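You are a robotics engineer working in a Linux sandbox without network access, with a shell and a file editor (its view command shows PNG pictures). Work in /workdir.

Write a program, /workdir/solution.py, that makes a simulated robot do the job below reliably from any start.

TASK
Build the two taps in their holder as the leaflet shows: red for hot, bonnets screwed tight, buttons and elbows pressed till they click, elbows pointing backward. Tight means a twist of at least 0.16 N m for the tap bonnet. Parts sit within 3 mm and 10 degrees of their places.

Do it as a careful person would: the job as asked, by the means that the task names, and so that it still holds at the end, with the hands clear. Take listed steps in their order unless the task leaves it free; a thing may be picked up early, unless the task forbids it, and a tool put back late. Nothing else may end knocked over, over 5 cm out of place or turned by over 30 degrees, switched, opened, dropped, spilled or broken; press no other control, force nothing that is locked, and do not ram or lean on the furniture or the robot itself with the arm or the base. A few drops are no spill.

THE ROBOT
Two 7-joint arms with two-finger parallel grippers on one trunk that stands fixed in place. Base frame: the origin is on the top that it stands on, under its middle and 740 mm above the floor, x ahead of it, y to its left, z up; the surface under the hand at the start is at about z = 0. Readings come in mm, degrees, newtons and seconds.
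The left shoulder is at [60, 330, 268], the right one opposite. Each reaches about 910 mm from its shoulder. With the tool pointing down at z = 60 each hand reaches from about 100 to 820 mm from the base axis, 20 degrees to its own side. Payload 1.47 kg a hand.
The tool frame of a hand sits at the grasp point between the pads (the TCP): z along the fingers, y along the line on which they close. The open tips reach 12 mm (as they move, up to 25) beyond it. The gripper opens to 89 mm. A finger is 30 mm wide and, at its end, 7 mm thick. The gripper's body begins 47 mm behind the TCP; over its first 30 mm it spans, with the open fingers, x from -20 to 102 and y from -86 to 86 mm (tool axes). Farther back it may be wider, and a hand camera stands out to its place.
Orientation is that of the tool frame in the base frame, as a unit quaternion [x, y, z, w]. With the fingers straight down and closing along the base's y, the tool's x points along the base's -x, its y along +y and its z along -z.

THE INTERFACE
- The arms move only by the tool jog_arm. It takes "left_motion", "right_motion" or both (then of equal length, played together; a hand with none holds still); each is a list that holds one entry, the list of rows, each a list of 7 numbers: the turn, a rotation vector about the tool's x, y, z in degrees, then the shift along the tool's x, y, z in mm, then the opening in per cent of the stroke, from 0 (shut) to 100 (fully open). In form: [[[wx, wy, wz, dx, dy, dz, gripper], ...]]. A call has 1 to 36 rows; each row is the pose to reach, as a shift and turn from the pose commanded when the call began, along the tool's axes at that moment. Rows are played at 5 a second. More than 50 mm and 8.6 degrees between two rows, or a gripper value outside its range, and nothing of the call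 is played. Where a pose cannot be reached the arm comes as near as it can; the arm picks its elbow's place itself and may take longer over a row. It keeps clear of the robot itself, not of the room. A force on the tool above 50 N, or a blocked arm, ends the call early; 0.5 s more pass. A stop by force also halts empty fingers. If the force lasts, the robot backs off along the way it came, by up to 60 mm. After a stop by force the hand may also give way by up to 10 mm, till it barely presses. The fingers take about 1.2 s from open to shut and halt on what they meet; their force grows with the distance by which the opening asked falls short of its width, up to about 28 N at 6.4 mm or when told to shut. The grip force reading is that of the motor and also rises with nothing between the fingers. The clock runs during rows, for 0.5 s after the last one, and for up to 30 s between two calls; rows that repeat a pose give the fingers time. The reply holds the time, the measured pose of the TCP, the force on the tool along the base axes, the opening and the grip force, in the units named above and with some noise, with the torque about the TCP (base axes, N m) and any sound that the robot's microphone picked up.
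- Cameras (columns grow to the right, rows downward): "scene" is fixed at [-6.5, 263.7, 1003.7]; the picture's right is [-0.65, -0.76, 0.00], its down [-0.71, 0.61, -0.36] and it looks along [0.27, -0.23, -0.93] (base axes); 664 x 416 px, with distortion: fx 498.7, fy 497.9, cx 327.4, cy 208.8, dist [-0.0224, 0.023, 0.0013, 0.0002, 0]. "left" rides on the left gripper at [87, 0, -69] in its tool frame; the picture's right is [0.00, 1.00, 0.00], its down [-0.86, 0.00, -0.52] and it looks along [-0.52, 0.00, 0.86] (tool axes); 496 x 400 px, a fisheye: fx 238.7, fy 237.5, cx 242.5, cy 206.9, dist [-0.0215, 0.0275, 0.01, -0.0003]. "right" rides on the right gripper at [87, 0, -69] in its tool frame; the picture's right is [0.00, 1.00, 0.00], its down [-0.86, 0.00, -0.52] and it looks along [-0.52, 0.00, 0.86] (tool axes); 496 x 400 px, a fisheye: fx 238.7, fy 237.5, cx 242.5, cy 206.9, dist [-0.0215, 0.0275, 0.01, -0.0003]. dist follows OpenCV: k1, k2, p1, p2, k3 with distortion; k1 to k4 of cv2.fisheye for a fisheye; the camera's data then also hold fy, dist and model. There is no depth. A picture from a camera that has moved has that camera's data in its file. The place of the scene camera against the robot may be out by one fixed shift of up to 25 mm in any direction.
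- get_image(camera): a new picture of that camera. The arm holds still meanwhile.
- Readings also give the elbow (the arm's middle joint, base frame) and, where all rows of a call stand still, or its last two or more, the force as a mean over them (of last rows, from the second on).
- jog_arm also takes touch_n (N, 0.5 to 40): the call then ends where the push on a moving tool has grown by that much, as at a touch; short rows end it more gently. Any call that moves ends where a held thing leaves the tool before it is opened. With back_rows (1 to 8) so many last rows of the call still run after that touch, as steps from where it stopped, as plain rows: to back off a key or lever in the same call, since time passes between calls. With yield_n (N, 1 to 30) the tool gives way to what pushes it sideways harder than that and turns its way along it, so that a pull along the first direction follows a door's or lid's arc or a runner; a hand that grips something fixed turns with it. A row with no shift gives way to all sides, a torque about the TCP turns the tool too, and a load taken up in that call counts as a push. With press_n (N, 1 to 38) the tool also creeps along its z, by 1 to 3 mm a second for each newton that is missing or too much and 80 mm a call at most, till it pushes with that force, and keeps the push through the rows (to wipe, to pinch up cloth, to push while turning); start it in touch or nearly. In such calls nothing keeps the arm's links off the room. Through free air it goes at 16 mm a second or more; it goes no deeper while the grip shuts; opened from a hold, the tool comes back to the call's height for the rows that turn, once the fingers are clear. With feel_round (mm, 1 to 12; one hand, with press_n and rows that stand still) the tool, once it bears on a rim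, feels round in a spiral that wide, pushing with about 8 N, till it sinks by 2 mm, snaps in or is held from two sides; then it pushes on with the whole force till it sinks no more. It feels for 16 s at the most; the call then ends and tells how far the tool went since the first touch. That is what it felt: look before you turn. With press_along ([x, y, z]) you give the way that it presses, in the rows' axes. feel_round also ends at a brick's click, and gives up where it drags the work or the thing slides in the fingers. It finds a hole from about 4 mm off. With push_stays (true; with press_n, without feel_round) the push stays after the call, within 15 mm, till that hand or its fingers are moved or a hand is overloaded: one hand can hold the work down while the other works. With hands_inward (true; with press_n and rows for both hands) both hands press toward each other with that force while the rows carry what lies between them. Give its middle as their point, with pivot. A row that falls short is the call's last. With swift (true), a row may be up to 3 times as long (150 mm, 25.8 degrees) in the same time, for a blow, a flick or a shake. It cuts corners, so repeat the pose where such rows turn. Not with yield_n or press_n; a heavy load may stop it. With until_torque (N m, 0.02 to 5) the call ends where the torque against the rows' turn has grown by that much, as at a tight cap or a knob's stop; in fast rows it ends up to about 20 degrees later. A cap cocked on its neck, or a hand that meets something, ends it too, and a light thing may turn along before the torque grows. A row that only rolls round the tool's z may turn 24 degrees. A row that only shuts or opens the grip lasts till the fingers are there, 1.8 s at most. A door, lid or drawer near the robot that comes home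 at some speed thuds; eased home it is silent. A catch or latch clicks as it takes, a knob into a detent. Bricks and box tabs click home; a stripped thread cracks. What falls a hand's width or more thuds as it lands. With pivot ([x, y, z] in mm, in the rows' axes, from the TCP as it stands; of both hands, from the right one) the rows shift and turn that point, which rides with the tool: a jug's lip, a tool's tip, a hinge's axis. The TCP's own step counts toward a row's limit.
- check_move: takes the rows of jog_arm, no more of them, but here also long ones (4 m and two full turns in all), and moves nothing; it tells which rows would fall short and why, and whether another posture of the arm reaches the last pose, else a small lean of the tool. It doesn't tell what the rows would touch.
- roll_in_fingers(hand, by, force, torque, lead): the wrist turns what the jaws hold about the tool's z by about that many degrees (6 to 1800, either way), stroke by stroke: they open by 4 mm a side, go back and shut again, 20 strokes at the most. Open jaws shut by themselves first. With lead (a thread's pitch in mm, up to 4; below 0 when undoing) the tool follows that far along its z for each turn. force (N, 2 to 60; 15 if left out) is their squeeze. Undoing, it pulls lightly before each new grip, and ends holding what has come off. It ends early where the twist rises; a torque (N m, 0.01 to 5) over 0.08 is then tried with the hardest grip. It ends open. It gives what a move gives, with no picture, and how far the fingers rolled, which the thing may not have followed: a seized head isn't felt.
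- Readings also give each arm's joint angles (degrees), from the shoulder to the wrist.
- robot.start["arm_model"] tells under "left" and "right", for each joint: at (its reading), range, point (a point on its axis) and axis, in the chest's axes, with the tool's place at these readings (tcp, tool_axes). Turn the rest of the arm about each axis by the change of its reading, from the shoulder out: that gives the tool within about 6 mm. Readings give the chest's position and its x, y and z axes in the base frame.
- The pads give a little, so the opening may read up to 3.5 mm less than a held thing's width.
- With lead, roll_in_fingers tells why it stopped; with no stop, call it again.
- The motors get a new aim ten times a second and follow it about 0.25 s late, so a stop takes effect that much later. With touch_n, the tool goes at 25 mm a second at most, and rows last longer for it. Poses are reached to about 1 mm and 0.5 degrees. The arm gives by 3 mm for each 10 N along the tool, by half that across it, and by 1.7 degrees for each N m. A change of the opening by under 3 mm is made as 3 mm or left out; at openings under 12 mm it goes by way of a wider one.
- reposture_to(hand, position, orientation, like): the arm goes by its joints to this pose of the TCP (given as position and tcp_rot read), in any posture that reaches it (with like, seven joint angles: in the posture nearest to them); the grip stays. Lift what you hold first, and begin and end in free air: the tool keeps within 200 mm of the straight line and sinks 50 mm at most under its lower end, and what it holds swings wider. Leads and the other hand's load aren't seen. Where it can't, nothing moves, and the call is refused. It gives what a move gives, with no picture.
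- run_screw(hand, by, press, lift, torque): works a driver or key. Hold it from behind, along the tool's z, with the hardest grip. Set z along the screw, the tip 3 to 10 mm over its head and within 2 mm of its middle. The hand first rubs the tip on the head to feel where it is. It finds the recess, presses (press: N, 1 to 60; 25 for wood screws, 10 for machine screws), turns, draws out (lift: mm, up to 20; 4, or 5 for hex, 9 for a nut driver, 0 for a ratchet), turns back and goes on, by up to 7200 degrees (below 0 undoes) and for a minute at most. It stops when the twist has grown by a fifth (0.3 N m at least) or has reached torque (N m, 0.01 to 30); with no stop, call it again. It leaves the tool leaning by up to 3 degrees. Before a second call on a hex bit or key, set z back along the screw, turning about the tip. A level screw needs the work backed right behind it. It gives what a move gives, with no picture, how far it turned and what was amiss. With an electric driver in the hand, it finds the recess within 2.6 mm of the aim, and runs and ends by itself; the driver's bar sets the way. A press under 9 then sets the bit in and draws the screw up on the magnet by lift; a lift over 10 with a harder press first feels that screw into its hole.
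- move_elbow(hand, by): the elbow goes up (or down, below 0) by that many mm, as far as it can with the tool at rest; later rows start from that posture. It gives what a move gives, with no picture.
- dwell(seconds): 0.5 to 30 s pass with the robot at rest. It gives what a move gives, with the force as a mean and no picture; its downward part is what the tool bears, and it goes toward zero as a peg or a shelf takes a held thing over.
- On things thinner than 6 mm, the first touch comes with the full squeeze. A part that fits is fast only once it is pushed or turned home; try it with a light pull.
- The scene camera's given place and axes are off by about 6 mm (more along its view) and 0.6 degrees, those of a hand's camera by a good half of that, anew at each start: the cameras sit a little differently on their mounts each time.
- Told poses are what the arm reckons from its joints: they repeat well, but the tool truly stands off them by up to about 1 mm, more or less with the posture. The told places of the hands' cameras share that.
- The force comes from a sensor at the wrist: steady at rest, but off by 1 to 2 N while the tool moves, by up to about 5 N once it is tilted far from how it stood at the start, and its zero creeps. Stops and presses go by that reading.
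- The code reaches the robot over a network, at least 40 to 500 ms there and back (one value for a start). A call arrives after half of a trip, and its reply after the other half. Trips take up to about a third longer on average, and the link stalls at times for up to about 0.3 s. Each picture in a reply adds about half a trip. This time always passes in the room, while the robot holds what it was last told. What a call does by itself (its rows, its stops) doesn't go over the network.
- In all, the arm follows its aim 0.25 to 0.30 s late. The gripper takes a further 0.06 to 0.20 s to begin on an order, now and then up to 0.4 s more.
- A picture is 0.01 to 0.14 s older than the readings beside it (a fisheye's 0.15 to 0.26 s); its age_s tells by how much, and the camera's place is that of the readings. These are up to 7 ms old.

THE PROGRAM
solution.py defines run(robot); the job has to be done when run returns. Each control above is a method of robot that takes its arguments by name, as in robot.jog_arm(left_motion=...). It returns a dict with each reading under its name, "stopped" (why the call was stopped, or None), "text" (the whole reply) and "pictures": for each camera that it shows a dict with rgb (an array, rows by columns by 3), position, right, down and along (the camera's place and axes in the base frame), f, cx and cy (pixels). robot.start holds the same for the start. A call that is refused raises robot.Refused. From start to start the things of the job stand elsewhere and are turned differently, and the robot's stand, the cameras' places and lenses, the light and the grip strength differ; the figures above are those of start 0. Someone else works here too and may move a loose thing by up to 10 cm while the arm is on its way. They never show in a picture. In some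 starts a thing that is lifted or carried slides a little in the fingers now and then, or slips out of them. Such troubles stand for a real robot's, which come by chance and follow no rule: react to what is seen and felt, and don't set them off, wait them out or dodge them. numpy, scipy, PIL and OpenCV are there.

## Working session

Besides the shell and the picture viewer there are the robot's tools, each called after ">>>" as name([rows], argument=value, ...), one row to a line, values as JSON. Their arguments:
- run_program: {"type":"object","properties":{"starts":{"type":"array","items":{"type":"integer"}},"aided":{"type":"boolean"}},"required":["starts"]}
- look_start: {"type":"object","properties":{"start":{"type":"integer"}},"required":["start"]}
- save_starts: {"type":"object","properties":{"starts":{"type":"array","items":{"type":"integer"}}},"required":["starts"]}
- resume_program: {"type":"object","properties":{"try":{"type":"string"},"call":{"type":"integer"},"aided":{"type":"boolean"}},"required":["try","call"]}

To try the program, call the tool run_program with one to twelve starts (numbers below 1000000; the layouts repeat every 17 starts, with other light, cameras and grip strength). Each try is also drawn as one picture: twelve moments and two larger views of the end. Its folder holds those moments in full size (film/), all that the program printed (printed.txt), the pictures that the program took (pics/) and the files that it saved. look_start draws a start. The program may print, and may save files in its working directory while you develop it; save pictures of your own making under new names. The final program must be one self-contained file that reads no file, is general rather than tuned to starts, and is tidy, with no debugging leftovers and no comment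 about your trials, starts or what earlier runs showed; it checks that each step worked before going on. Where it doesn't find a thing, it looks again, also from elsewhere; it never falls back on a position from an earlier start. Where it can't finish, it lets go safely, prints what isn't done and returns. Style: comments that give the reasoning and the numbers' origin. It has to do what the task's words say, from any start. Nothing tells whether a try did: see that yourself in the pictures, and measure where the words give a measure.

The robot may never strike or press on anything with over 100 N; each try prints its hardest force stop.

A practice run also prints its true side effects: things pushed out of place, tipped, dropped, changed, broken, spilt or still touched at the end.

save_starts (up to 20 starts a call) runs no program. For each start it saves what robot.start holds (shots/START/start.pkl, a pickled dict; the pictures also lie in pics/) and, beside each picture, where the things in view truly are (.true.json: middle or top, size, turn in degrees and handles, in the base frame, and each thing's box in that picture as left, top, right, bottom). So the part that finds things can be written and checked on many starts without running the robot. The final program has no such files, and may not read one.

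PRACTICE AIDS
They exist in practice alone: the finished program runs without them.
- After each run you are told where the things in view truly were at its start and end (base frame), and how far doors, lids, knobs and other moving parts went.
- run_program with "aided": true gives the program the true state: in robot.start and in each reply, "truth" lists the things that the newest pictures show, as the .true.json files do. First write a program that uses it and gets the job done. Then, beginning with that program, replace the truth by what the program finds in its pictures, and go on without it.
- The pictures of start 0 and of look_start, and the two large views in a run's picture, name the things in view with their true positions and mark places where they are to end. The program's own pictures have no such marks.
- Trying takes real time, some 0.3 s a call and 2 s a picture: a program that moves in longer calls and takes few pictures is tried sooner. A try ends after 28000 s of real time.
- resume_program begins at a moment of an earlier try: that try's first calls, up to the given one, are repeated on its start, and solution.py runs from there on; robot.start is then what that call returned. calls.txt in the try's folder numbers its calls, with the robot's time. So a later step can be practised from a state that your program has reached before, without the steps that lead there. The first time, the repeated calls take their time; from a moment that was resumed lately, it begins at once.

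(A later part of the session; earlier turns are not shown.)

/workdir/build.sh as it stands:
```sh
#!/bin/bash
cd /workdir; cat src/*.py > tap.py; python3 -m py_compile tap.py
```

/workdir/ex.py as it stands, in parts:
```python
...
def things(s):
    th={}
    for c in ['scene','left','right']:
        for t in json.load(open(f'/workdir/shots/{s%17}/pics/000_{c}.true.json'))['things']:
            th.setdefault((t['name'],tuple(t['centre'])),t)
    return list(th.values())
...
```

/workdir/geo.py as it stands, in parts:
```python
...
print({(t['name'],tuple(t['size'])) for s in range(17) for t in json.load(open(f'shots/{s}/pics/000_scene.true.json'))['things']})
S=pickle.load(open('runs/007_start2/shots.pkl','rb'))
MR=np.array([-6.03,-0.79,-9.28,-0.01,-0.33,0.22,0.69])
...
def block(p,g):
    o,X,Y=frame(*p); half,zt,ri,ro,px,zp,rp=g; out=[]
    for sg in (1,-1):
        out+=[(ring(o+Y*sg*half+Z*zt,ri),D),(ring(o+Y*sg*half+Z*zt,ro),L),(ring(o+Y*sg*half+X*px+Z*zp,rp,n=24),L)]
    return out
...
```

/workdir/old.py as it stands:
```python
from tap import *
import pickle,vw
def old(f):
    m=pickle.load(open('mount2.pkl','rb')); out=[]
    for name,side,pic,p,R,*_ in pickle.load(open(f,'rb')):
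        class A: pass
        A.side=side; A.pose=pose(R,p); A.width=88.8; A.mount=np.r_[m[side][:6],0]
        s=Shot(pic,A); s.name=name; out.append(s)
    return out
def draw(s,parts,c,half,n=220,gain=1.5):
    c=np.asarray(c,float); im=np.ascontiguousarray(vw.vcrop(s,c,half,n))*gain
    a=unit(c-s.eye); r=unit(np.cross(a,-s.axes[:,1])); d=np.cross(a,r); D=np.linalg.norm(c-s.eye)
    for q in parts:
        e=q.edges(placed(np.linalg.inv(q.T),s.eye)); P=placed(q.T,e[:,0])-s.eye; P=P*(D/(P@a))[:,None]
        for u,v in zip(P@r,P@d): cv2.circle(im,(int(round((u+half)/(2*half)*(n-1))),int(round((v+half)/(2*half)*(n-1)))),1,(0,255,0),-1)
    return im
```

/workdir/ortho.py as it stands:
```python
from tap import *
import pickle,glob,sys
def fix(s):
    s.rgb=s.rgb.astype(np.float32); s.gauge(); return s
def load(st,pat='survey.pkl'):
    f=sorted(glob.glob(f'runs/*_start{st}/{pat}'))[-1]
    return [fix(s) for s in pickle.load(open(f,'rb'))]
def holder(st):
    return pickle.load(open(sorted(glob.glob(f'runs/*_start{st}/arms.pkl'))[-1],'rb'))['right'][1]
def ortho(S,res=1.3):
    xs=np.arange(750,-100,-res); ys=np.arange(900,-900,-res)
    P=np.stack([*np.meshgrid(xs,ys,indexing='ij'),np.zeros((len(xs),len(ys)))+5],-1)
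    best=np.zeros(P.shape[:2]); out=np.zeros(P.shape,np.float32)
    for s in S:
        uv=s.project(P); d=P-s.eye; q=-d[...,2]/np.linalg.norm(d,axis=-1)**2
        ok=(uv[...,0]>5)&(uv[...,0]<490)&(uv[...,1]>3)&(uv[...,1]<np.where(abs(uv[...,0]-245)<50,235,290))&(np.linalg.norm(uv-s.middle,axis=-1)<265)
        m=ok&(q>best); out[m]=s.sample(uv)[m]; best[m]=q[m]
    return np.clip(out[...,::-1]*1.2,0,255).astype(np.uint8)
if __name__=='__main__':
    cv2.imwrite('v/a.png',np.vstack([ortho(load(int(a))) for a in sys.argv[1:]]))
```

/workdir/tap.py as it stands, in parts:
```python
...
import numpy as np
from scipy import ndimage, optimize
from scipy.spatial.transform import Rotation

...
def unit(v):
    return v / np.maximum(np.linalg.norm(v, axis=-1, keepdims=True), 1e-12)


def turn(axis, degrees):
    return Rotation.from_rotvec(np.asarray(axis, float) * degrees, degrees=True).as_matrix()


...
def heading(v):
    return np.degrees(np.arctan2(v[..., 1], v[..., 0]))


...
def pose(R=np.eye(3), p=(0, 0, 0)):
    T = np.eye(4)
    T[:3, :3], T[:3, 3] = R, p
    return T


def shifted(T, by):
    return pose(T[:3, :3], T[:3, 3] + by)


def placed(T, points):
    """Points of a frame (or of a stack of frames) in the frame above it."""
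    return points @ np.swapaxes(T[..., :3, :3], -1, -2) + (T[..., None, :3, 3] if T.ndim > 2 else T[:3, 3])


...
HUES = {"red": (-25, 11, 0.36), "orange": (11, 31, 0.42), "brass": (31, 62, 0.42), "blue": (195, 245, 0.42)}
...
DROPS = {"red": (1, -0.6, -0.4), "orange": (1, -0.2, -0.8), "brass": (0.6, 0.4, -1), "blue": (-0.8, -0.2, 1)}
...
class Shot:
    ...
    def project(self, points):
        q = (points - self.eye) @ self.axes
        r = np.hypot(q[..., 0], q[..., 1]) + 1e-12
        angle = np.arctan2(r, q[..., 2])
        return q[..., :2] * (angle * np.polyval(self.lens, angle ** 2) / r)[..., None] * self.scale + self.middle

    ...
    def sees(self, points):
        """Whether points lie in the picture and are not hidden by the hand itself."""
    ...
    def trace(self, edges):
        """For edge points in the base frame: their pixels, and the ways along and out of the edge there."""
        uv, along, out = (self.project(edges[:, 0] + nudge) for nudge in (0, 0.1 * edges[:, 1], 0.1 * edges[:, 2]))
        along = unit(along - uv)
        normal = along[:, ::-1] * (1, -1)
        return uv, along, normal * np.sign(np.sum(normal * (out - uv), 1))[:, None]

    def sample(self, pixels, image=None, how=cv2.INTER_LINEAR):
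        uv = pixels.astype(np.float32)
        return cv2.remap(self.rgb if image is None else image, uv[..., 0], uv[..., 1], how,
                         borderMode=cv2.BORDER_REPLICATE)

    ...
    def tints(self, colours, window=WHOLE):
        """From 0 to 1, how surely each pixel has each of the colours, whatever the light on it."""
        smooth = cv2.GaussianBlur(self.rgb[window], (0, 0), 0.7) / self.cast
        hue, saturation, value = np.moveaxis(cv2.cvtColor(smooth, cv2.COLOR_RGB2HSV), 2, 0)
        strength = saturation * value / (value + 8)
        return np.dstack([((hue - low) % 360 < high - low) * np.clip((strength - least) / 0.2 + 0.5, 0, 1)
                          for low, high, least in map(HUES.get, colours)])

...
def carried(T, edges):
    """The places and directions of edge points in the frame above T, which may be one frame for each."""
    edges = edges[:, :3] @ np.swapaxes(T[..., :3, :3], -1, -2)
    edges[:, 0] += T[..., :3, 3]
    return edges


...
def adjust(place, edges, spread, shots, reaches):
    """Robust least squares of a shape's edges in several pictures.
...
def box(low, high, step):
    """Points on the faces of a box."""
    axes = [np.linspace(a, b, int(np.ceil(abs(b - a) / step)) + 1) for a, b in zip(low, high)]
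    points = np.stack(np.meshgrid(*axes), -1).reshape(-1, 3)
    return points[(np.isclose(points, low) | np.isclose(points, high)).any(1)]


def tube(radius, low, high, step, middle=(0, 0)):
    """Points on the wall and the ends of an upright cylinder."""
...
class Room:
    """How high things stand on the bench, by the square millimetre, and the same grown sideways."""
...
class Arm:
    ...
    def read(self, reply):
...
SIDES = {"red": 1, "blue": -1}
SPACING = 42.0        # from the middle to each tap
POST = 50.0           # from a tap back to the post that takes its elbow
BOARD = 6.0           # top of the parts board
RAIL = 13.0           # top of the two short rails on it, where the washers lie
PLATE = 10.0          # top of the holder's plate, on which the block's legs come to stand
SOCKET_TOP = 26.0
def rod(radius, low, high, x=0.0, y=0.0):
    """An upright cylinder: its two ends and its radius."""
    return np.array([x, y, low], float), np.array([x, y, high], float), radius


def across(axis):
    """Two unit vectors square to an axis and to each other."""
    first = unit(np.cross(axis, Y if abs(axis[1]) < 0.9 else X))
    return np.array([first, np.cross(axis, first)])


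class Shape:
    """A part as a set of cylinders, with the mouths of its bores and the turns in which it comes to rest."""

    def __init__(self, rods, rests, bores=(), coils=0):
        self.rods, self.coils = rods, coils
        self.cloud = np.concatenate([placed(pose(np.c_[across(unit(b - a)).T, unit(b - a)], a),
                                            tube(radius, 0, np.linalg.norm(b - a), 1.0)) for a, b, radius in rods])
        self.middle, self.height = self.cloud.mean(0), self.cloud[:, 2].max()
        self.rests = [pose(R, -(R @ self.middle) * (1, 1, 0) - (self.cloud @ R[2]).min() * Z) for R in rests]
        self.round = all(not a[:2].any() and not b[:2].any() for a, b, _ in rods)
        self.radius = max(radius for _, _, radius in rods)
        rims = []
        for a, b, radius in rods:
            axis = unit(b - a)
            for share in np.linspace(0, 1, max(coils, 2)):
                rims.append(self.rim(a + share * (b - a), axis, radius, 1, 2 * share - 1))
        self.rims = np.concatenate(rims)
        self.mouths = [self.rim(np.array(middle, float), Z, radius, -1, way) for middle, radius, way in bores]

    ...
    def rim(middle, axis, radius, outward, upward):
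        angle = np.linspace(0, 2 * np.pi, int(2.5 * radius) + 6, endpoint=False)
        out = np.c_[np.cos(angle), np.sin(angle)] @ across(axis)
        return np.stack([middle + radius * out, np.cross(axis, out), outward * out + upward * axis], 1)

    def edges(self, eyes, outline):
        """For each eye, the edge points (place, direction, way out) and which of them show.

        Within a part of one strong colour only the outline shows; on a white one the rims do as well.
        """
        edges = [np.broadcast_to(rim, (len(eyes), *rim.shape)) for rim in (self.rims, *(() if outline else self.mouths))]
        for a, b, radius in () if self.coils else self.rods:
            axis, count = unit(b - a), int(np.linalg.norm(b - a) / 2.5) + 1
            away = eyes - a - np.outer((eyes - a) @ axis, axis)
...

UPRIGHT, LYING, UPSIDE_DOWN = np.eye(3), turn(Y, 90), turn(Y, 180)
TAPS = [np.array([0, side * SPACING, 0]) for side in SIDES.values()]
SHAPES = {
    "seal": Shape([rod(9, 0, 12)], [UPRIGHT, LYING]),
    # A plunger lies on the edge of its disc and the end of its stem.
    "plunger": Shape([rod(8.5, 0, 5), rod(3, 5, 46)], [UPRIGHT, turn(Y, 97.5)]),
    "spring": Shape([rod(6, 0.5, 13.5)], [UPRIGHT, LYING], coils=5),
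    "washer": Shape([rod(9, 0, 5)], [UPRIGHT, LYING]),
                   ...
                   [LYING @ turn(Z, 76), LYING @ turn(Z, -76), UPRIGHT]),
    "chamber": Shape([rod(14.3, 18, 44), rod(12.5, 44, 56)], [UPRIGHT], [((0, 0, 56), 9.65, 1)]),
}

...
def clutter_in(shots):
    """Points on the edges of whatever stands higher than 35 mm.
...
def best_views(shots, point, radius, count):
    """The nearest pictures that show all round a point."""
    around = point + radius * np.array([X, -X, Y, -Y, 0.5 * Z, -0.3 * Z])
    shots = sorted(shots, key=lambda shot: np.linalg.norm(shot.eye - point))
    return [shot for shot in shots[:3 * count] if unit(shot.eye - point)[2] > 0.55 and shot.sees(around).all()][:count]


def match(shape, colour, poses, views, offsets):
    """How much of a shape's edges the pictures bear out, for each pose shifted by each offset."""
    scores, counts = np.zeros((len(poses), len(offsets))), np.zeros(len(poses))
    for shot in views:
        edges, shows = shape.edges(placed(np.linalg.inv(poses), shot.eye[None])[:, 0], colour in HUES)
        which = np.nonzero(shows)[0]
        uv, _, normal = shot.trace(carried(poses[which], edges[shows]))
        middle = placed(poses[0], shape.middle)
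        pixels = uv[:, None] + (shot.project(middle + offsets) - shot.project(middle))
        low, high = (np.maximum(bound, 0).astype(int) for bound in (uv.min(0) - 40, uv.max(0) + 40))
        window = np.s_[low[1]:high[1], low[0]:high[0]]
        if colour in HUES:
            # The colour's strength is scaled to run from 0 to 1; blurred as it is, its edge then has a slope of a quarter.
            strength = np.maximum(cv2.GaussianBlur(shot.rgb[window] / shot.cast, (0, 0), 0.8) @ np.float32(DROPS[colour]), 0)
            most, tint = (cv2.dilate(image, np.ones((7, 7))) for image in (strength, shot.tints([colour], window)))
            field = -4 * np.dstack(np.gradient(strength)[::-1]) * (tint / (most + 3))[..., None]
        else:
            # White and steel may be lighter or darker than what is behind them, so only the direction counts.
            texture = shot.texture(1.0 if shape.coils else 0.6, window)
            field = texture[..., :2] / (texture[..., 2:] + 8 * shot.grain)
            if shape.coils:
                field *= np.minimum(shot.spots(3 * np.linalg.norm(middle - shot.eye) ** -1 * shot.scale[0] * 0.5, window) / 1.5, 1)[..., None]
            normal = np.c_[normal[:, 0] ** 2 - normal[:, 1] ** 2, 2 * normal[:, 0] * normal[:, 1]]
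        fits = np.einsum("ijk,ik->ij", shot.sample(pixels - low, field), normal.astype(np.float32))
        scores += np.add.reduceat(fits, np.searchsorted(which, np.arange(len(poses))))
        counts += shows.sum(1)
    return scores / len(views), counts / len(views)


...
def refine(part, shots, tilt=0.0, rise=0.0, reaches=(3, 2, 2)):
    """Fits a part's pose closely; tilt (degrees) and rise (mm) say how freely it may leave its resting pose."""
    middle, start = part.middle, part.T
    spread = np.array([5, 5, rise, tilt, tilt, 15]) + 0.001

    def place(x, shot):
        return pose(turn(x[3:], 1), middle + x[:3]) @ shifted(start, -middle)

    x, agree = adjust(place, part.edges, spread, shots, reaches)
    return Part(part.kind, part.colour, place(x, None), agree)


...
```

```bash
cd /workdir; python3 - <<'E'
s=open('/workdir/src/40_parts.py').read()
s=s.replace('''    def __init__(self, rods, rests, bores=(), coils=0):
        self.rods, self.coils = rods, coils
        self.cloud = np.concatenate([placed(pose(np.c_[across(unit(b - a)).T, unit(b - a)], a),
                                            tube(radius, 0, np.linalg.norm(b - a), 1.0)) for a, b, radius in rods])
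''','''    def __init__(self, rods, rests, bores=(), coils=0, bulk=()):
        self.rods, self.coils = rods, coils
        self.cloud = np.concatenate([*bulk] + [placed(pose(np.c_[across(unit(b - a)).T, unit(b - a)], a),
                                                      tube(radius, 0, np.linalg.norm(b - a), 1.0)) for a, b, radius in rods])
''')
s=s.replace('''TAPS = [np.array([0, side * SPACING, 0]) for side in SIDES.values()]
''','''TAPS = (SPACING, -SPACING)
''')
s=s.replace('''    "chamber": Shape([rod(14.3, 18, 44), rod(12.5, 44, 56)], [UPRIGHT], [((0, 0, 56), 9.65, 1)]),
''','''    # The block has two chambers joined by a web, and behind each a post on a leg, joined to it by a pipe.
    "block": Shape([part for y in TAPS for part in (rod(14.3, 18, 44, 0, y), rod(12.5, 44, 56, 0, y),
                                                    rod(9, 24, 39, POST, y), rod(5.5, 39, 50, POST, y))],
                   [UPRIGHT], [((0, y, 56), 9.65, 1) for y in TAPS],
                   bulk=[box((-4, -SPACING, 22), (4, SPACING, 42), 1)] + [
                       cloud for y in TAPS for cloud in (tube(9, 0, 18, 2, (0, y)), tube(4, 0, 24, 2, (POST, y)),
                                                         box((0, y - 5, 27), (POST, y + 5, 38), 1))]),
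    "chamber": Shape([rod(14.3, 18, 44), rod(12.5, 44, 56)], [UPRIGHT], [((0, 0, 56), 9.65, 1)], bulk=[tube(9, 0, 18, 2)]),
''')
open('/workdir/src/40_parts.py','w').write(s)
s=open('/workdir/src/55_clutter.py').read()
s+='''

def filled(points):
    """Solid shapes round the edges that were found, as points on their tops."""
    pairs = spatial.KDTree(points[:, :2]).query_pairs(20, output_type="ndarray")
    links = sparse.coo_matrix((np.ones(len(pairs)), pairs.T), (len(points),) * 2)
    labels, clouds = sparse.csgraph.connected_components(links)[1], []
    for label in np.flatnonzero(np.bincount(labels) >= 5):
        group = points[labels == label]
        middle = np.median(group, 0)
        rise = optimize.least_squares(lambda a: (group - middle) @ (a[0], a[1], -1) + a[2], (0, 0, 0), loss="cauchy", f_scale=4).x
        slope = np.hypot(*rise[:2])
        if np.ptp(group[:, 1]) > 300 and 1 < slope < 3:
            # A wide sheet that leans back is the leaflet. Only its lower part was in view; it is 420 by 265 mm.
            T = pose(turn(Z, heading(rise[:2])), middle + rise[2] * Z)
            side = placed(np.linalg.inv(T), group)[:, 1]
            side = np.percentile(side[np.abs((group - middle) @ (*rise[:2], -1) + rise[2]) < 12], (0.5, 99.5)).mean()
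            face = box((-T[2, 3] / slope - 5, side - 220, 0), ((275 - T[2, 3]) / slope, side + 220, 0), 1.5)
            clouds.append(placed(T, face + slope * (face[:, :1] + 6) * Z))
            group = group[np.abs(placed(np.linalg.inv(T), group)[:, 1] - side) > 225]
        if len(group):
            # The points lie on an 8 mm grid.
            corners = np.concatenate([group[:, :2] + (x, y) for x in (-3, 3) for y in (-3, 3)])
            low = corners.min(0)
            mask = np.zeros(np.ptp(corners, axis=0).astype(int)[::-1] + 1, np.uint8)
            cv2.fillConvexPoly(mask, cv2.convexHull((corners - low).astype(np.int32)), 1)
            inside = np.argwhere(mask.T) + low
            clouds.append(np.c_[inside, np.full(len(inside), np.percentile(group[:, 2], 90) + 4)])
    return clouds
'''
open('/workdir/src/55_clutter.py','w').write(s)
s=open('/workdir/src/10_base.py').read()
s=s.replace("from scipy import ndimage, optimize\n","from scipy import ndimage, optimize, sparse, spatial\n")
open('/workdir/src/10_base.py','w').write(s)
E
cat > src/60_finding.py <<'E'

# ---------------------------------------------------------------- finding the parts

KINDS = {"orange": ["seal"], "brass": ["washer"], "red": ["plunger", "button", "elbow"],
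         "blue": ["plunger", "button", "elbow"]}


class Part:
    """A part: its kind, its colour (white or steel if it has no strong one), its pose and how well that fits."""

    def __init__(self, kind, colour, T, score=0.0):
        self.kind, self.colour, self.T, self.score = kind, colour, T, score
        self.shape = SHAPES[kind]

    @property
    def middle(self):
        return placed(self.T, self.shape.middle)

    @property
    def cloud(self):
        return placed(self.T, self.shape.cloud)

    def edges(self, eye):
        """The edge points that show from an eye: the outline by its colour, and creases by their shading."""
        edges, outline, visible = (array[0] for array in self.shape.edges(eye[None]))
        drops = outline[:, None, None] * np.array(DROPS.get(self.colour, (0, 0, 0)))
        return np.concatenate([edges, drops], 1)[visible]


def best_views(shots, point, radius, count=6):
    """The nearest pictures that show all round a point."""
    around = point + radius * np.array([X, -X, Y, -Y, 0.5 * Z, -0.3 * Z])
    shots = sorted(shots, key=lambda shot: np.linalg.norm(shot.eye - point))
    return [shot for shot in shots[:3 * count] if unit(shot.eye - point)[2] > 0.55 and shot.sees(around).all()][:count]


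def edge_field(shot, colour, window, zoom):
    """Where a part of the colour may have an edge in a window of a picture, with zoom pixels to the millimetre."""
    if colour in HUES:
        # The colour's strength is scaled to run from 0 to 1; blurred as it is, its edge then has a slope of a quarter.
        strength = np.maximum(cv2.GaussianBlur(shot.rgb[window] / shot.cast, (0, 0), 0.8) @ np.float32(DROPS[colour]), 0)
        most, tint = (cv2.dilate(image, np.ones((7, 7))) for image in (strength, shot.tints([colour], window)))
        return -4 * np.dstack(np.gradient(strength)[::-1]) * (tint / (most + 3))[..., None]
    # White and steel may be lighter or darker than what is behind them, so only an edge's direction counts.
    texture = shot.texture(1.0 if colour == "steel" else 0.6, window)
    field = texture[..., :2] / (texture[..., 2:] + 8 * shot.grain)
    # Wire glints in spots, which tells a coil from the straight edge of something else.
    return field * np.minimum(shot.spots(1.5 * zoom, window) / 1.5, 1)[..., None] if colour == "steel" else field


def match(kind, colour, poses, views, within, step):
    """Of the poses, each shifted on the level by up to within, the one whose edges the pictures bear out best."""
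    shape, steps = SHAPES[kind], np.arange(-within, within + 0.01, step)
    offsets = np.array([(x, y, 0) for x in steps for y in steps if np.hypot(x, y) < within + step])
    scores, counts = np.zeros((len(poses), len(offsets))), np.zeros(len(poses))
    middle = placed(poses, shape.middle[None]).mean((0, 1))
    for shot in views:
        edges, outline, visible = shape.edges(placed(np.linalg.inv(poses), shot.eye[None])[:, 0])
        shows = outline if colour in HUES else visible
        which = np.nonzero(shows)[0]
        uv, _, normal = shot.trace(carried(poses[which], edges[shows]))
        pixels = uv[:, None] + (shot.project(middle + offsets) - shot.project(middle))
        low, high = (np.clip(bound, 0, shot.rgb.shape[1::-1]).astype(int) for bound in (uv.min(0) - 30, uv.max(0) + 30))
        field = edge_field(shot, colour, np.s_[low[1]:high[1], low[0]:high[0]], shot.scale[0] / np.linalg.norm(middle - shot.eye))
        if colour not in HUES:
            normal = np.c_[normal[:, 0] ** 2 - normal[:, 1] ** 2, 2 * normal[:, 0] * normal[:, 1]]
        fits = np.einsum("ijk,ik->ij", shot.sample(pixels - low, field), normal.astype(np.float32))
        scores += np.add.reduceat(fits, np.searchsorted(which, np.arange(len(poses))))
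        counts += shows.sum(1)
    # An edge that is not there counts against the pose, so that a larger shape does not win by its size.
    gain = scores - (0.05 if shape.coils else 0.3) * counts[:, None]
    best, offset = np.unravel_index(gain.argmax(), gain.shape)
    return Part(kind, colour, shifted(poses[best], offsets[offset]), scores[best, offset] / counts[best]), gain.max() / len(views)


def recognise(kinds, colour, place, floors, shots, within=6.0):
    """The part, in one of its resting poses near a place, that fits the pictures best; None if they do not show it."""
    fits = []
    for kind in kinds:
        shape = SHAPES[kind]
        views = best_views(shots, place * (1, 1, 0) + (floors[0] + shape.middle[2]) * Z, shape.radius + 5)
        poses = np.array([pose(turn(Z, yaw), (*place[:2], floor)) @ rest for floor in floors for rest in shape.rests
                          for yaw in ([0] if shape.round and abs(rest[2, 2]) > 0.99 else range(0, 360, 15))])
        if views:
            fits.append(match(kind, colour, poses, views, within, 1.2))
    return max(fits, key=lambda fit: fit[1])[0] if fits else None


def block_at(chamber, shots):
    """The whole block, given one of its chambers."""
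    views = best_views(shots, chamber.middle, 60, 4) or best_views(shots, chamber.middle, 20, 4)
    part = chamber
    for yaws, within in ((range(0, 360, 6), 1.2), (np.arange(-4, 4.1), 2.4)):
        yaws = heading(part.T[:3, 0]) + np.array(yaws)
        poses = np.array([pose(turn(Z, yaw), chamber.T[:3, 3]) @ pose(p=y * Y) for yaw in yaws for y in TAPS])
        halves = [match("block", "white", half, views, within, 1.2) for half in np.array_split(poses, 4)]
        part = max(halves, key=lambda fit: fit[1])[0]
    return part


def refine(part, shots, tilt=0.0, rise=0.0, reaches=(3, 2, 2)):
    """Fits a part's pose closely; tilt (degrees) and rise (mm) say how freely it may leave its resting pose."""
    middle, start = part.middle, part.T
    spread = np.array([5, 5, rise, tilt, tilt, 15]) + 0.001

    def place(x, shot):
        return pose(turn(x[3:], 1), middle + x[:3]) @ shifted(start, -middle)

    x, agree = adjust(place, part.edges, spread, shots, reaches)
    return Part(part.kind, part.colour, place(x, None), agree)


def plan_views(shots, low, high, levels):
    """Maps of the bench at some heights, 2 mm to a cell: each strong colour, how spotted it is and how dark."""
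    axes = [np.arange(a, b, 2.0) for a, b in zip(low, high)]
    grid = np.stack(np.meshgrid(*axes, [0], indexing="ij"), -1)[:, :, 0]
    total = np.zeros((len(levels), *grid.shape[:2], 7), np.float32)
    for shot in shots:
        window = tuple(slice(*np.searchsorted(axis, middle + np.array([-1.2, 1.2]) * shot.eye[2]))
                       for axis, middle in zip(axes, shot.eye))
        if grid[window].size:
            light = shot.light()
            images = shot.tints(HUES), np.dstack([shot.spots(3 * shot.scale[0] / shot.eye[2]),
                                                  np.percentile(light[:220], 75) - light, np.ones_like(light)])
            for level, z in zip(total, levels):
                points = grid[window] + z * Z
                uv, weight = shot.project(points), shot.sees(points) * np.clip(unit(shot.eye - points)[..., 2] - 0.6, 0, 1)
                level[window] += weight[..., None] * np.dstack([shot.sample(uv, image) for image in images])
    maps = np.moveaxis(total[..., :-1] / (total[..., -1:] + 0.03), -1, 0)
    return grid, dict(zip((*HUES, "spots", "dark"), maps))


class Bench:
    """What is known to stand where."""

    def __init__(self, arms):
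        # The post between the arms with its bracket, and the arms' feet with their flanges.
        self.fixed = [tube(50, 598, 600, 2), box((0, -35, 124), (75, 35, 125), 2)]
        self.fixed += [tube(r, z - 1, z, 1.5, arm.foot[:2]) for arm in arms for r, z in ((65, 22), (50, 200))]
        self.holder = self.board = None
        self.clutter, self.rails, self.oddments = [], [], []
        self.loose, self.fitted = [], []

    def room(self, without=None):
        parts = [part.cloud for part in self.loose + self.fitted if part is not without]
        odd = [tube(4, 0, 0, 1) + point + 10 * Z for point in self.oddments]
        flat = []
        if self.holder is not None:
            # The plate, the tabs by which it is screwed down, and the sockets.
            flat += [placed(self.holder, cloud) for cloud in (
                box((-49, -84, PLATE), (67, 84, PLATE), 1), box((-12, -104, PLATE), (12, 104, PLATE), 1),
                *(tube(14, SOCKET_TOP, SOCKET_TOP, 1, (0, y)) for y in TAPS))]
        if self.board is not None:
            flat.append(placed(self.board, box((-95, -110, BOARD), (95, 110, BOARD), 1)))
        return Room(self.fixed + self.clutter + self.rails + parts + odd + flat)

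    def floors(self, point, margin=12):
        """The heights on which something at a point may stand."""
        heights = [0.0]
        for T, middle, half, top in ((self.board, (0, 0), (95, 110), BOARD), (self.holder, (9, 0), (58, 84), PLATE)):
            if T is not None:
                inside = (half - np.abs(placed(np.linalg.inv(T), point)[:2] - middle)).min()
                heights = [top] if inside > margin else heights + [top] * int(inside > -margin)
        return heights

    def find_board(self, grid, dark):
        """The parts board is a dark rectangle of 190 by 220 mm."""
        local = placed(np.linalg.inv(self.holder), grid)
        mask = (dark > 0.4) & (np.abs(local[..., :2] - (9, 0)) > (64, 90)).any(-1)
        labels, count = ndimage.label(ndimage.binary_opening(ndimage.binary_fill_holes(mask), np.ones((11, 11))))
        for label in range(1, count + 1):
            middle, size, angle = cv2.minAreaRect(grid[labels == label][:, :2].astype(np.float32))
            if abs(min(size) - 190) < 15 and abs(max(size) - 220) < 15:
                self.board = pose(turn(Z, angle + 90 * (size[0] > size[1])), (*middle, 0))

    def scan(self, shots, middle, half):
        """Looks for loose parts within half (x and y) of a point; what it finds replaces what was known there."""
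        grid, maps = plan_views(shots, middle[:2] - half, middle[:2] + half, (7, 20, 56))
        if self.board is None:
            self.find_board(grid, maps["dark"][0])
        local = placed(np.linalg.inv(self.holder), grid)
        local[..., 1] = np.abs(local[..., 1])
        taken = np.zeros(grid.shape[:2], bool)

        def take(cloud, margin):
            i, j = np.rint((cloud[:, :2] - grid[0, 0, :2]) / 2).astype(int).T
            inside = (i >= 0) & (j >= 0) & (i < taken.shape[0]) & (j < taken.shape[1])
            if inside.any():
                free = np.ones_like(taken)
                free[i[inside], j[inside]] = False
                taken[ndimage.distance_transform_edt(free) <= margin / 2] = True

        take(np.concatenate(self.fixed + self.clutter + [part.cloud for part in self.fitted]), 3)
        taken |= np.linalg.norm(local[..., :2] - (0, SPACING), axis=-1) < 16
        label = (np.abs(local[..., :2] - (-34, SPACING)) < (14, 31)).all(-1)
        found = []
        for colour, kinds in KINDS.items():
            labels, count = ndimage.label((maps[colour][:2].max(0) > 0.5) & ~taken & ~(label & (colour in SIDES)))
            for patch in (labels == k + 1 for k in range(count)):
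                # The smallest part, a washer on its edge, covers 90 square mm; an elbow, blurred by its height, 1300.
                if 12 < patch.sum() < 400:
                    place = grid[patch].mean(0)
                    part = recognise(kinds, colour, place, self.floors(place) + [RAIL] * (colour == "brass"), shots)
                    if part is not None and part.score > 0.38:
                        found.append(part)
        for part in found:
            take(part.cloud, 6)
        # The labels' letters, the screws in the tabs and the corners of plate and board make spots too.
        taken |= label | (np.linalg.norm(local[..., :2] - (0, 97), axis=-1) < 14)
        take(placed(self.holder, np.array([(x, y, 0) for x in (-49, 67) for y in (-84, 84)])), 6)
        if self.board is not None:
            take(placed(self.board, np.array([(x, y, 0) for x in (-95, 95) for y in (-110, 110)])), 6)

        def peaks(level, least):
            spots = maps["spots"][level]
            top = (spots == ndimage.maximum_filter(spots, 7)) & (spots > least) & ~taken
            return sorted(zip(spots[top], grid[top]), key=lambda peak: -peak[0])

        def is_taken(point):
            return taken[tuple(np.clip(np.rint((point - grid[0, 0])[:2] / 2).astype(int), 0, np.array(taken.shape) - 1))]

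        if not any(part.kind == "block" for part in self.fitted):
            chambers = [recognise(["chamber"], "white", place, self.floors(place), shots, 12) for _, place in peaks(2, 2.5)[:25]]
            chambers = sorted((part for part in chambers if part is not None and part.score > 0.45), key=lambda part: -part.score)
            blocks = [block_at(chamber, shots) for chamber in chambers[:2]]
            if blocks and max(block.score for block in blocks) > 0.35:
                found.append(max(blocks, key=lambda block: block.score))
                take(found[-1].cloud, 8)
        for _, place in peaks(1, 2.5):
            if not is_taken(place):
                part = recognise(["bonnet"], "white", place, self.floors(place), shots, 12)
                if part is not None and part.score > 0.45 and not is_taken(part.middle):
                    found.append(part)
                    take(part.cloud, 6)
        odd = []
        for strength, place in peaks(0, 1.2):
            part = recognise(["spring"], "steel", place, self.floors(place), shots, 3.6)
            if part is not None:
                part.strength = strength
                odd.append(part)
        return found, odd
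E
python3 - <<'E'
s=open('/workdir/src/40_parts.py').read()
a=s.index('    def edges(self, eyes, outline):'); b=s.index('UPRIGHT, LYING')
s=s[:a]+'''    def edges(self, eyes):
        """For each eye: the edge points (place, direction, way out), which lie on the outline and which are in sight."""
        edges = [np.broadcast_to(rim, (len(eyes), *rim.shape)) for rim in (self.rims, *self.mouths)]
        solid = () if self.coils else self.rods
        for a, b, radius in solid:
            axis, count = unit(b - a), int(np.linalg.norm(b - a) / 2.5) + 1
            away = eyes - a - np.outer((eyes - a) @ axis, axis)
            near = np.minimum(radius / (np.linalg.norm(away, axis=1, keepdims=True) + 1e-9), 1)
            for way in (1, -1):
                out = (near * unit(away) + way * np.sqrt(1 - near ** 2) * np.cross(axis, unit(away)))[:, None]
                points = a + (b - a) * (np.arange(count)[:, None] + 0.5) / count + radius * out
                edges.append(np.stack(np.broadcast_arrays(points, axis, out), 2))
        edges = np.concatenate(edges, 1)
        ray = edges[:, :, 0] + 0.2 * edges[:, :, 2] - eyes[:, None]
        outline, visible = np.ones((2, *ray.shape[:2]), bool)
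        for a, b, radius in solid:
            # The stretch of each ray between the cylinder's ends, and the stretch within its wall.
            axis, length = unit(b - a), np.linalg.norm(b - a)
            start, rise = ((eyes - a) @ axis)[:, None], ray @ axis + 1e-9
            ends = np.sort([-start / rise, (length - start) / rise], 0)
            flat, offset = ray @ across(axis).T, ((eyes - a) @ across(axis).T)[:, None]
            square = np.sum(flat ** 2, 2) + 1e-9
            nearest = -np.sum(flat * offset, 2) / square
            half = np.sqrt(np.maximum(nearest ** 2 - (np.sum(offset ** 2, 2) - radius ** 2) / square, 0))
            enter, leave = np.maximum(ends[0], nearest - half), np.minimum(ends[1], nearest + half)
            outline &= enter >= leave
            visible &= enter >= np.minimum(leave, 1)
        return edges, outline, visible


'''+s[b:]
open('/workdir/src/40_parts.py','w').write(s)
E
./build.sh; cat > t1.py <<'E'
from tap import *
import ortho,vw,glob,time,sys,ex,pickle,os
class A:
    def __init__(s,y): s.foot=np.array([60,y,0.])
for st in map(int,sys.argv[1:]):
    S=ortho.load(st); H=ortho.holder(st); t0=time.time(); th=[t for t in ex.things(st) if not any(w in t['name'] for w in('leaflet','board'))]
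    B=Bench([A(330),A(-330)]); B.holder=H
    if not os.path.exists(f'v/cl{st}.pkl'): pickle.dump(clutter_in(S),open(f'v/cl{st}.pkl','wb'))
    P=pickle.load(open(f'v/cl{st}.pkl','rb'))
    B.clutter=[c for c in filled(P) if c[:,2].max()>72 or c[:,0].min()>560]
    found,odd=B.scan(S,np.array([300,H[1,3],0]),np.array([340,480]))
    def near(q):
        p=q.middle; t=min(th,key=lambda t:np.linalg.norm(np.array(t['centre'][:2])-p[:2])); d=np.linalg.norm(np.array(t['centre'][:2])-p[:2])
        ok=q.kind in t['name'] and d<14 and (q.colour in t['name'] or q.colour not in SIDES)
        return ok,t,d
    line=[]; miss=[t for t in th]
    for q in found:
        ok,t,d=near(q); up=np.degrees(np.arccos(q.T[2,2]))
        if ok and t in miss: miss.remove(t)
        if not ok or abs(up-t['tilt'])>30 or q.score<.5 : line.append(f"{'' if ok else 'FALSE '}{q.colour} {q.kind} s{q.score:.2f} tilt{up:.0f}/{t['tilt']} @{(q.middle-H[:3,3])[:2].round()}")
    print('start',st,'%.0fs'%(time.time()-t0),'board' if B.board is not None else 'NO BOARD',len(found),line,'MISS',[t['name'] for t in miss if t['name']!='spring'])
    print('    ',' '.join(f"{'S' if near(q)[0] else ''}{q.strength:.1f}/{q.score:.2f}"+('' if near(q)[0] or q.strength<2 else '(%d,%d)'%tuple((q.middle-H[:3,3])[:2])) for q in odd[:9]),len(odd))
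E
(python3 t1.py 102 104 106 108 110 112 114 116 118 > v/o1.txt 2>&1 &  python3 t1.py 103 105 107 109 111 113 115 117 > v/o2.txt 2>&1; wait); cat v/o1.txt v/o2.txt
```

```text
/workdir/t1.py:18: RuntimeWarning: invalid value encountered in arccos
  ok,t,d=near(q); up=np.degrees(np.arccos(q.T[2,2]))
start 102 18s board 13 ['white block s0.47 tilt0/0 @[  14. -373.]'] MISS []
     S3.8/0.48 S3.8/0.46 3.0/0.07(23,253) 2.9/0.09(225,-212) 2.8/0.07(409,-172) 2.8/0.09(25,193) 2.8/0.08(392,73) 2.6/0.10(-203,311) 2.6/0.05(441,314) 41
start 104 20s board 14 ['FALSE white bonnet s0.46 tilt90/0 @[-321.  -89.]'] MISS []
     S4.0/0.51 3.7/0.11(299,-32) 3.5/0.08(307,-32) 3.5/0.05(328,-167) 3.2/0.12(231,-270) 3.1/0.05(305,-150) S3.1/0.20 3.1/0.05(321,-152) S3.0/0.22 55
start 106 16s board 13 ['white bonnet s0.61 tilt180/0 @[-171.  -13.]'] MISS []
     2.9/0.08(-42,-282) 2.7/0.07(386,457) S2.7/0.16 2.7/0.10(320,355) 2.6/0.09(-253,261) S2.6/0.24 2.5/0.08(-232,-28) 2.5/0.08(392,-136) 2.5/0.10(9,240) 40
start 108 15s board 13 [] MISS []
     4.1/0.15(174,156) 3.7/0.20(-189,156) S3.6/0.14 3.3/0.10(-314,-245) 3.0/0.18(43,246) 3.0/0.17(43,186) 2.7/0.07(-334,-2) 2.7/0.08(342,420) 2.3/0.13(-279,131) 22
start 110 14s board 12 [] MISS ['red plunger']
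     S4.3/0.52 S4.3/0.61 2.9/0.12(15,250) 2.4/0.05(-314,293) 2.3/0.10(77,392) 2.2/0.11(340,481) 2.1/0.14(-283,28) 1.9/0.09 1.8/0.05 16
start 112 18s board 13 ['blue plunger s0.42 tilt0/0 @[339. 186.]'] MISS []
     3.8/0.08(385,-76) S3.7/0.44 3.7/0.11(378,-28) 3.3/0.14(-52,165) 3.1/0.14(23,254) 3.1/0.10(319,355) 3.0/0.14(22,194) 3.0/0.10(324,462) 2.9/0.12(365,-195) 50
start 114 14s board 13 ['orange seal s0.46 tilt0/0 @[-65. 389.]', 'FALSE blue button s0.67 tilt0/0 @[-213.  154.]'] MISS ['box of gloves']
     S3.3/0.36 S2.9/0.33 2.7/0.08(392,75) 2.6/0.09(-262,-294) 2.5/0.08(23,255) 2.5/0.07(-256,-291) 2.3/0.12(-230,71) 2.2/0.09(24,194) 1.9/0.02 16
start 116 15s NO BOARD 13 ['white block s0.47 tilt0/0 @[ -94. -302.]'] MISS []
     S5.4/0.48 4.6/0.16(-54,345) 4.2/0.19(153,165) 4.1/0.17(154,345) 4.1/0.22(-54,164) 3.9/0.05(-321,128) 3.7/0.26(22,254) 3.5/0.26(22,194) S3.3/0.33 26
start 118 11s board 13 ['orange seal s0.50 tilt0/0 @[-73. 402.]', 'white block s0.48 tilt0/0 @[ -14. -147.]'] MISS []
     S3.4/0.29 S2.9/0.11 2.7/0.12(23,256) 2.3/0.12(21,196) 2.1/0.06(-319,-246) 1.9/0.07 1.8/0.08 1.8/0.03 1.7/0.07 13
start 103 18s board 13 ['FALSE blue button s0.38 tilt0/0 @[-30. 362.]'] MISS ['blue push button']
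     S4.4/0.37 S4.3/0.32 4.1/0.22(138,166) 4.1/0.21(6,255) 4.0/0.20(7,195) 3.9/0.10(136,352) 3.7/0.07(-314,297) 3.6/0.09(-320,289) 3.0/0.20(338,481) 29
start 105 15s NO BOARD 13 ['white block s0.45 tilt0/0 @[ -97. -141.]'] MISS []
     S4.1/0.40 3.6/0.15(-54,345) 3.2/0.17(-54,164) 3.1/0.15(153,165) S3.1/0.32 2.9/0.17(22,253) 2.9/0.14(153,345) 2.7/0.14(-303,311) 2.6/0.07(-312,303) 22
start 107 17s NO BOARD 14 ['FALSE white bonnet s0.50 tilt90/90 @[-322.  -87.]'] MISS []
     S5.4/0.45 4.7/0.19(-53,344) 4.4/0.20(-53,165) 4.3/0.17(154,164) 4.2/0.20(154,345) 3.8/0.20(-303,311) 3.8/0.31(22,254) 3.7/0.29(22,193) 3.7/0.06(-313,298) 36
start 109 15s board 13 [] MISS []
     S3.2/0.34 S2.7/0.15 2.5/0.04(-323,37) 2.5/0.12(-305,311) 2.5/0.08(22,257) 2.4/0.09(23,194) 2.2/0.08(-313,288) 2.0/0.10(-303,-381) 1.9/0.07 19
start 111 16s board 13 [] MISS []
     S3.6/0.27 3.4/0.16(23,194) 3.2/0.17(23,254) 3.0/0.16(-303,211) S2.8/0.11 2.7/0.09(340,280) 2.7/0.09(334,313) 2.7/0.08(340,307) 2.7/0.08(339,270) 26
start 113 16s board 13 [] MISS []
     S5.1/0.53 4.1/0.17(-91,373) 4.1/0.16(-110,186) S3.9/0.29 3.6/0.16(-31,215) 3.5/0.20(-24,274) 2.9/0.07(-334,-105) 2.7/0.08(-334,36) 2.6/0.16(-290,25) 26
start 115 15s board 14 ['white block s0.44 tilt0/0 @[-177. -133.]', 'FALSE white bonnet s0.48 tilt90/0 @[-316.    9.]'] MISS []
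     S4.9/0.61 S3.9/0.32 3.3/0.12(-247,-183) 2.9/0.07(-257,-129) 2.9/0.05(-255,-167) 2.8/0.12(-321,-246) 2.8/0.15(23,253) 2.8/0.06(-247,-118) 2.8/0.09(-306,-241) 22
start 117 13s board 13 ['FALSE orange seal s0.71 tilt0/0 @[-218.  252.]'] MISS []
     S3.9/0.22 S3.6/0.17 3.2/0.09(-314,-45) 3.1/0.16(22,194) 3.0/0.16(21,254) 2.6/0.01(-340,200) 2.3/0.02(-322,206) 2.2/0.15(-341,340) 2.1/0.15(-306,352) 22
```

```bash
cd /workdir; cat > t2.py <<'E'
from old import *
import ortho,ex
ims=[]
for st in (116,105,108,113,103,107):
    S=ortho.load(st); H=ortho.holder(st)
    grid,m=plan_views(S,H[:2,3]+(-170,40),H[:2,3]+(270,480),(7,))
    ims.append(np.repeat(np.clip(m['dark'][0][::-1,::-1,None]*200,0,255),3,2)+(m['dark'][0][::-1,::-1,None]>0.4)*np.array([60,0,0]))
S=[s for s in old('runs/007_start2/shots.pkl') if s.name=='block']
t=[t for t in ex.things(2) if 'block' in t['name']][0]; R=turn(Z,t['yaw']+90); T=pose(R,np.array([*t['centre'][:2],0])-R@X*22.5)
q=refine(Part('block','white',T),S,reaches=(4,3,2,2)); print(q.score,q.T[:3,3]-T[:3,3])
a=np.hstack(ims)
b=[draw(s,[q],q.middle,70,440,1.3) for s in S[:6]]
cv2.imwrite('v/a.png',np.clip(np.vstack([a,np.hstack(b[:3]),np.hstack(b[3:])]),0,255)[...,::-1].astype(np.uint8))
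E
python3 t2.py
```

```text
0.6578295341922695 [ 0.29  1.14 -0.  ]
```

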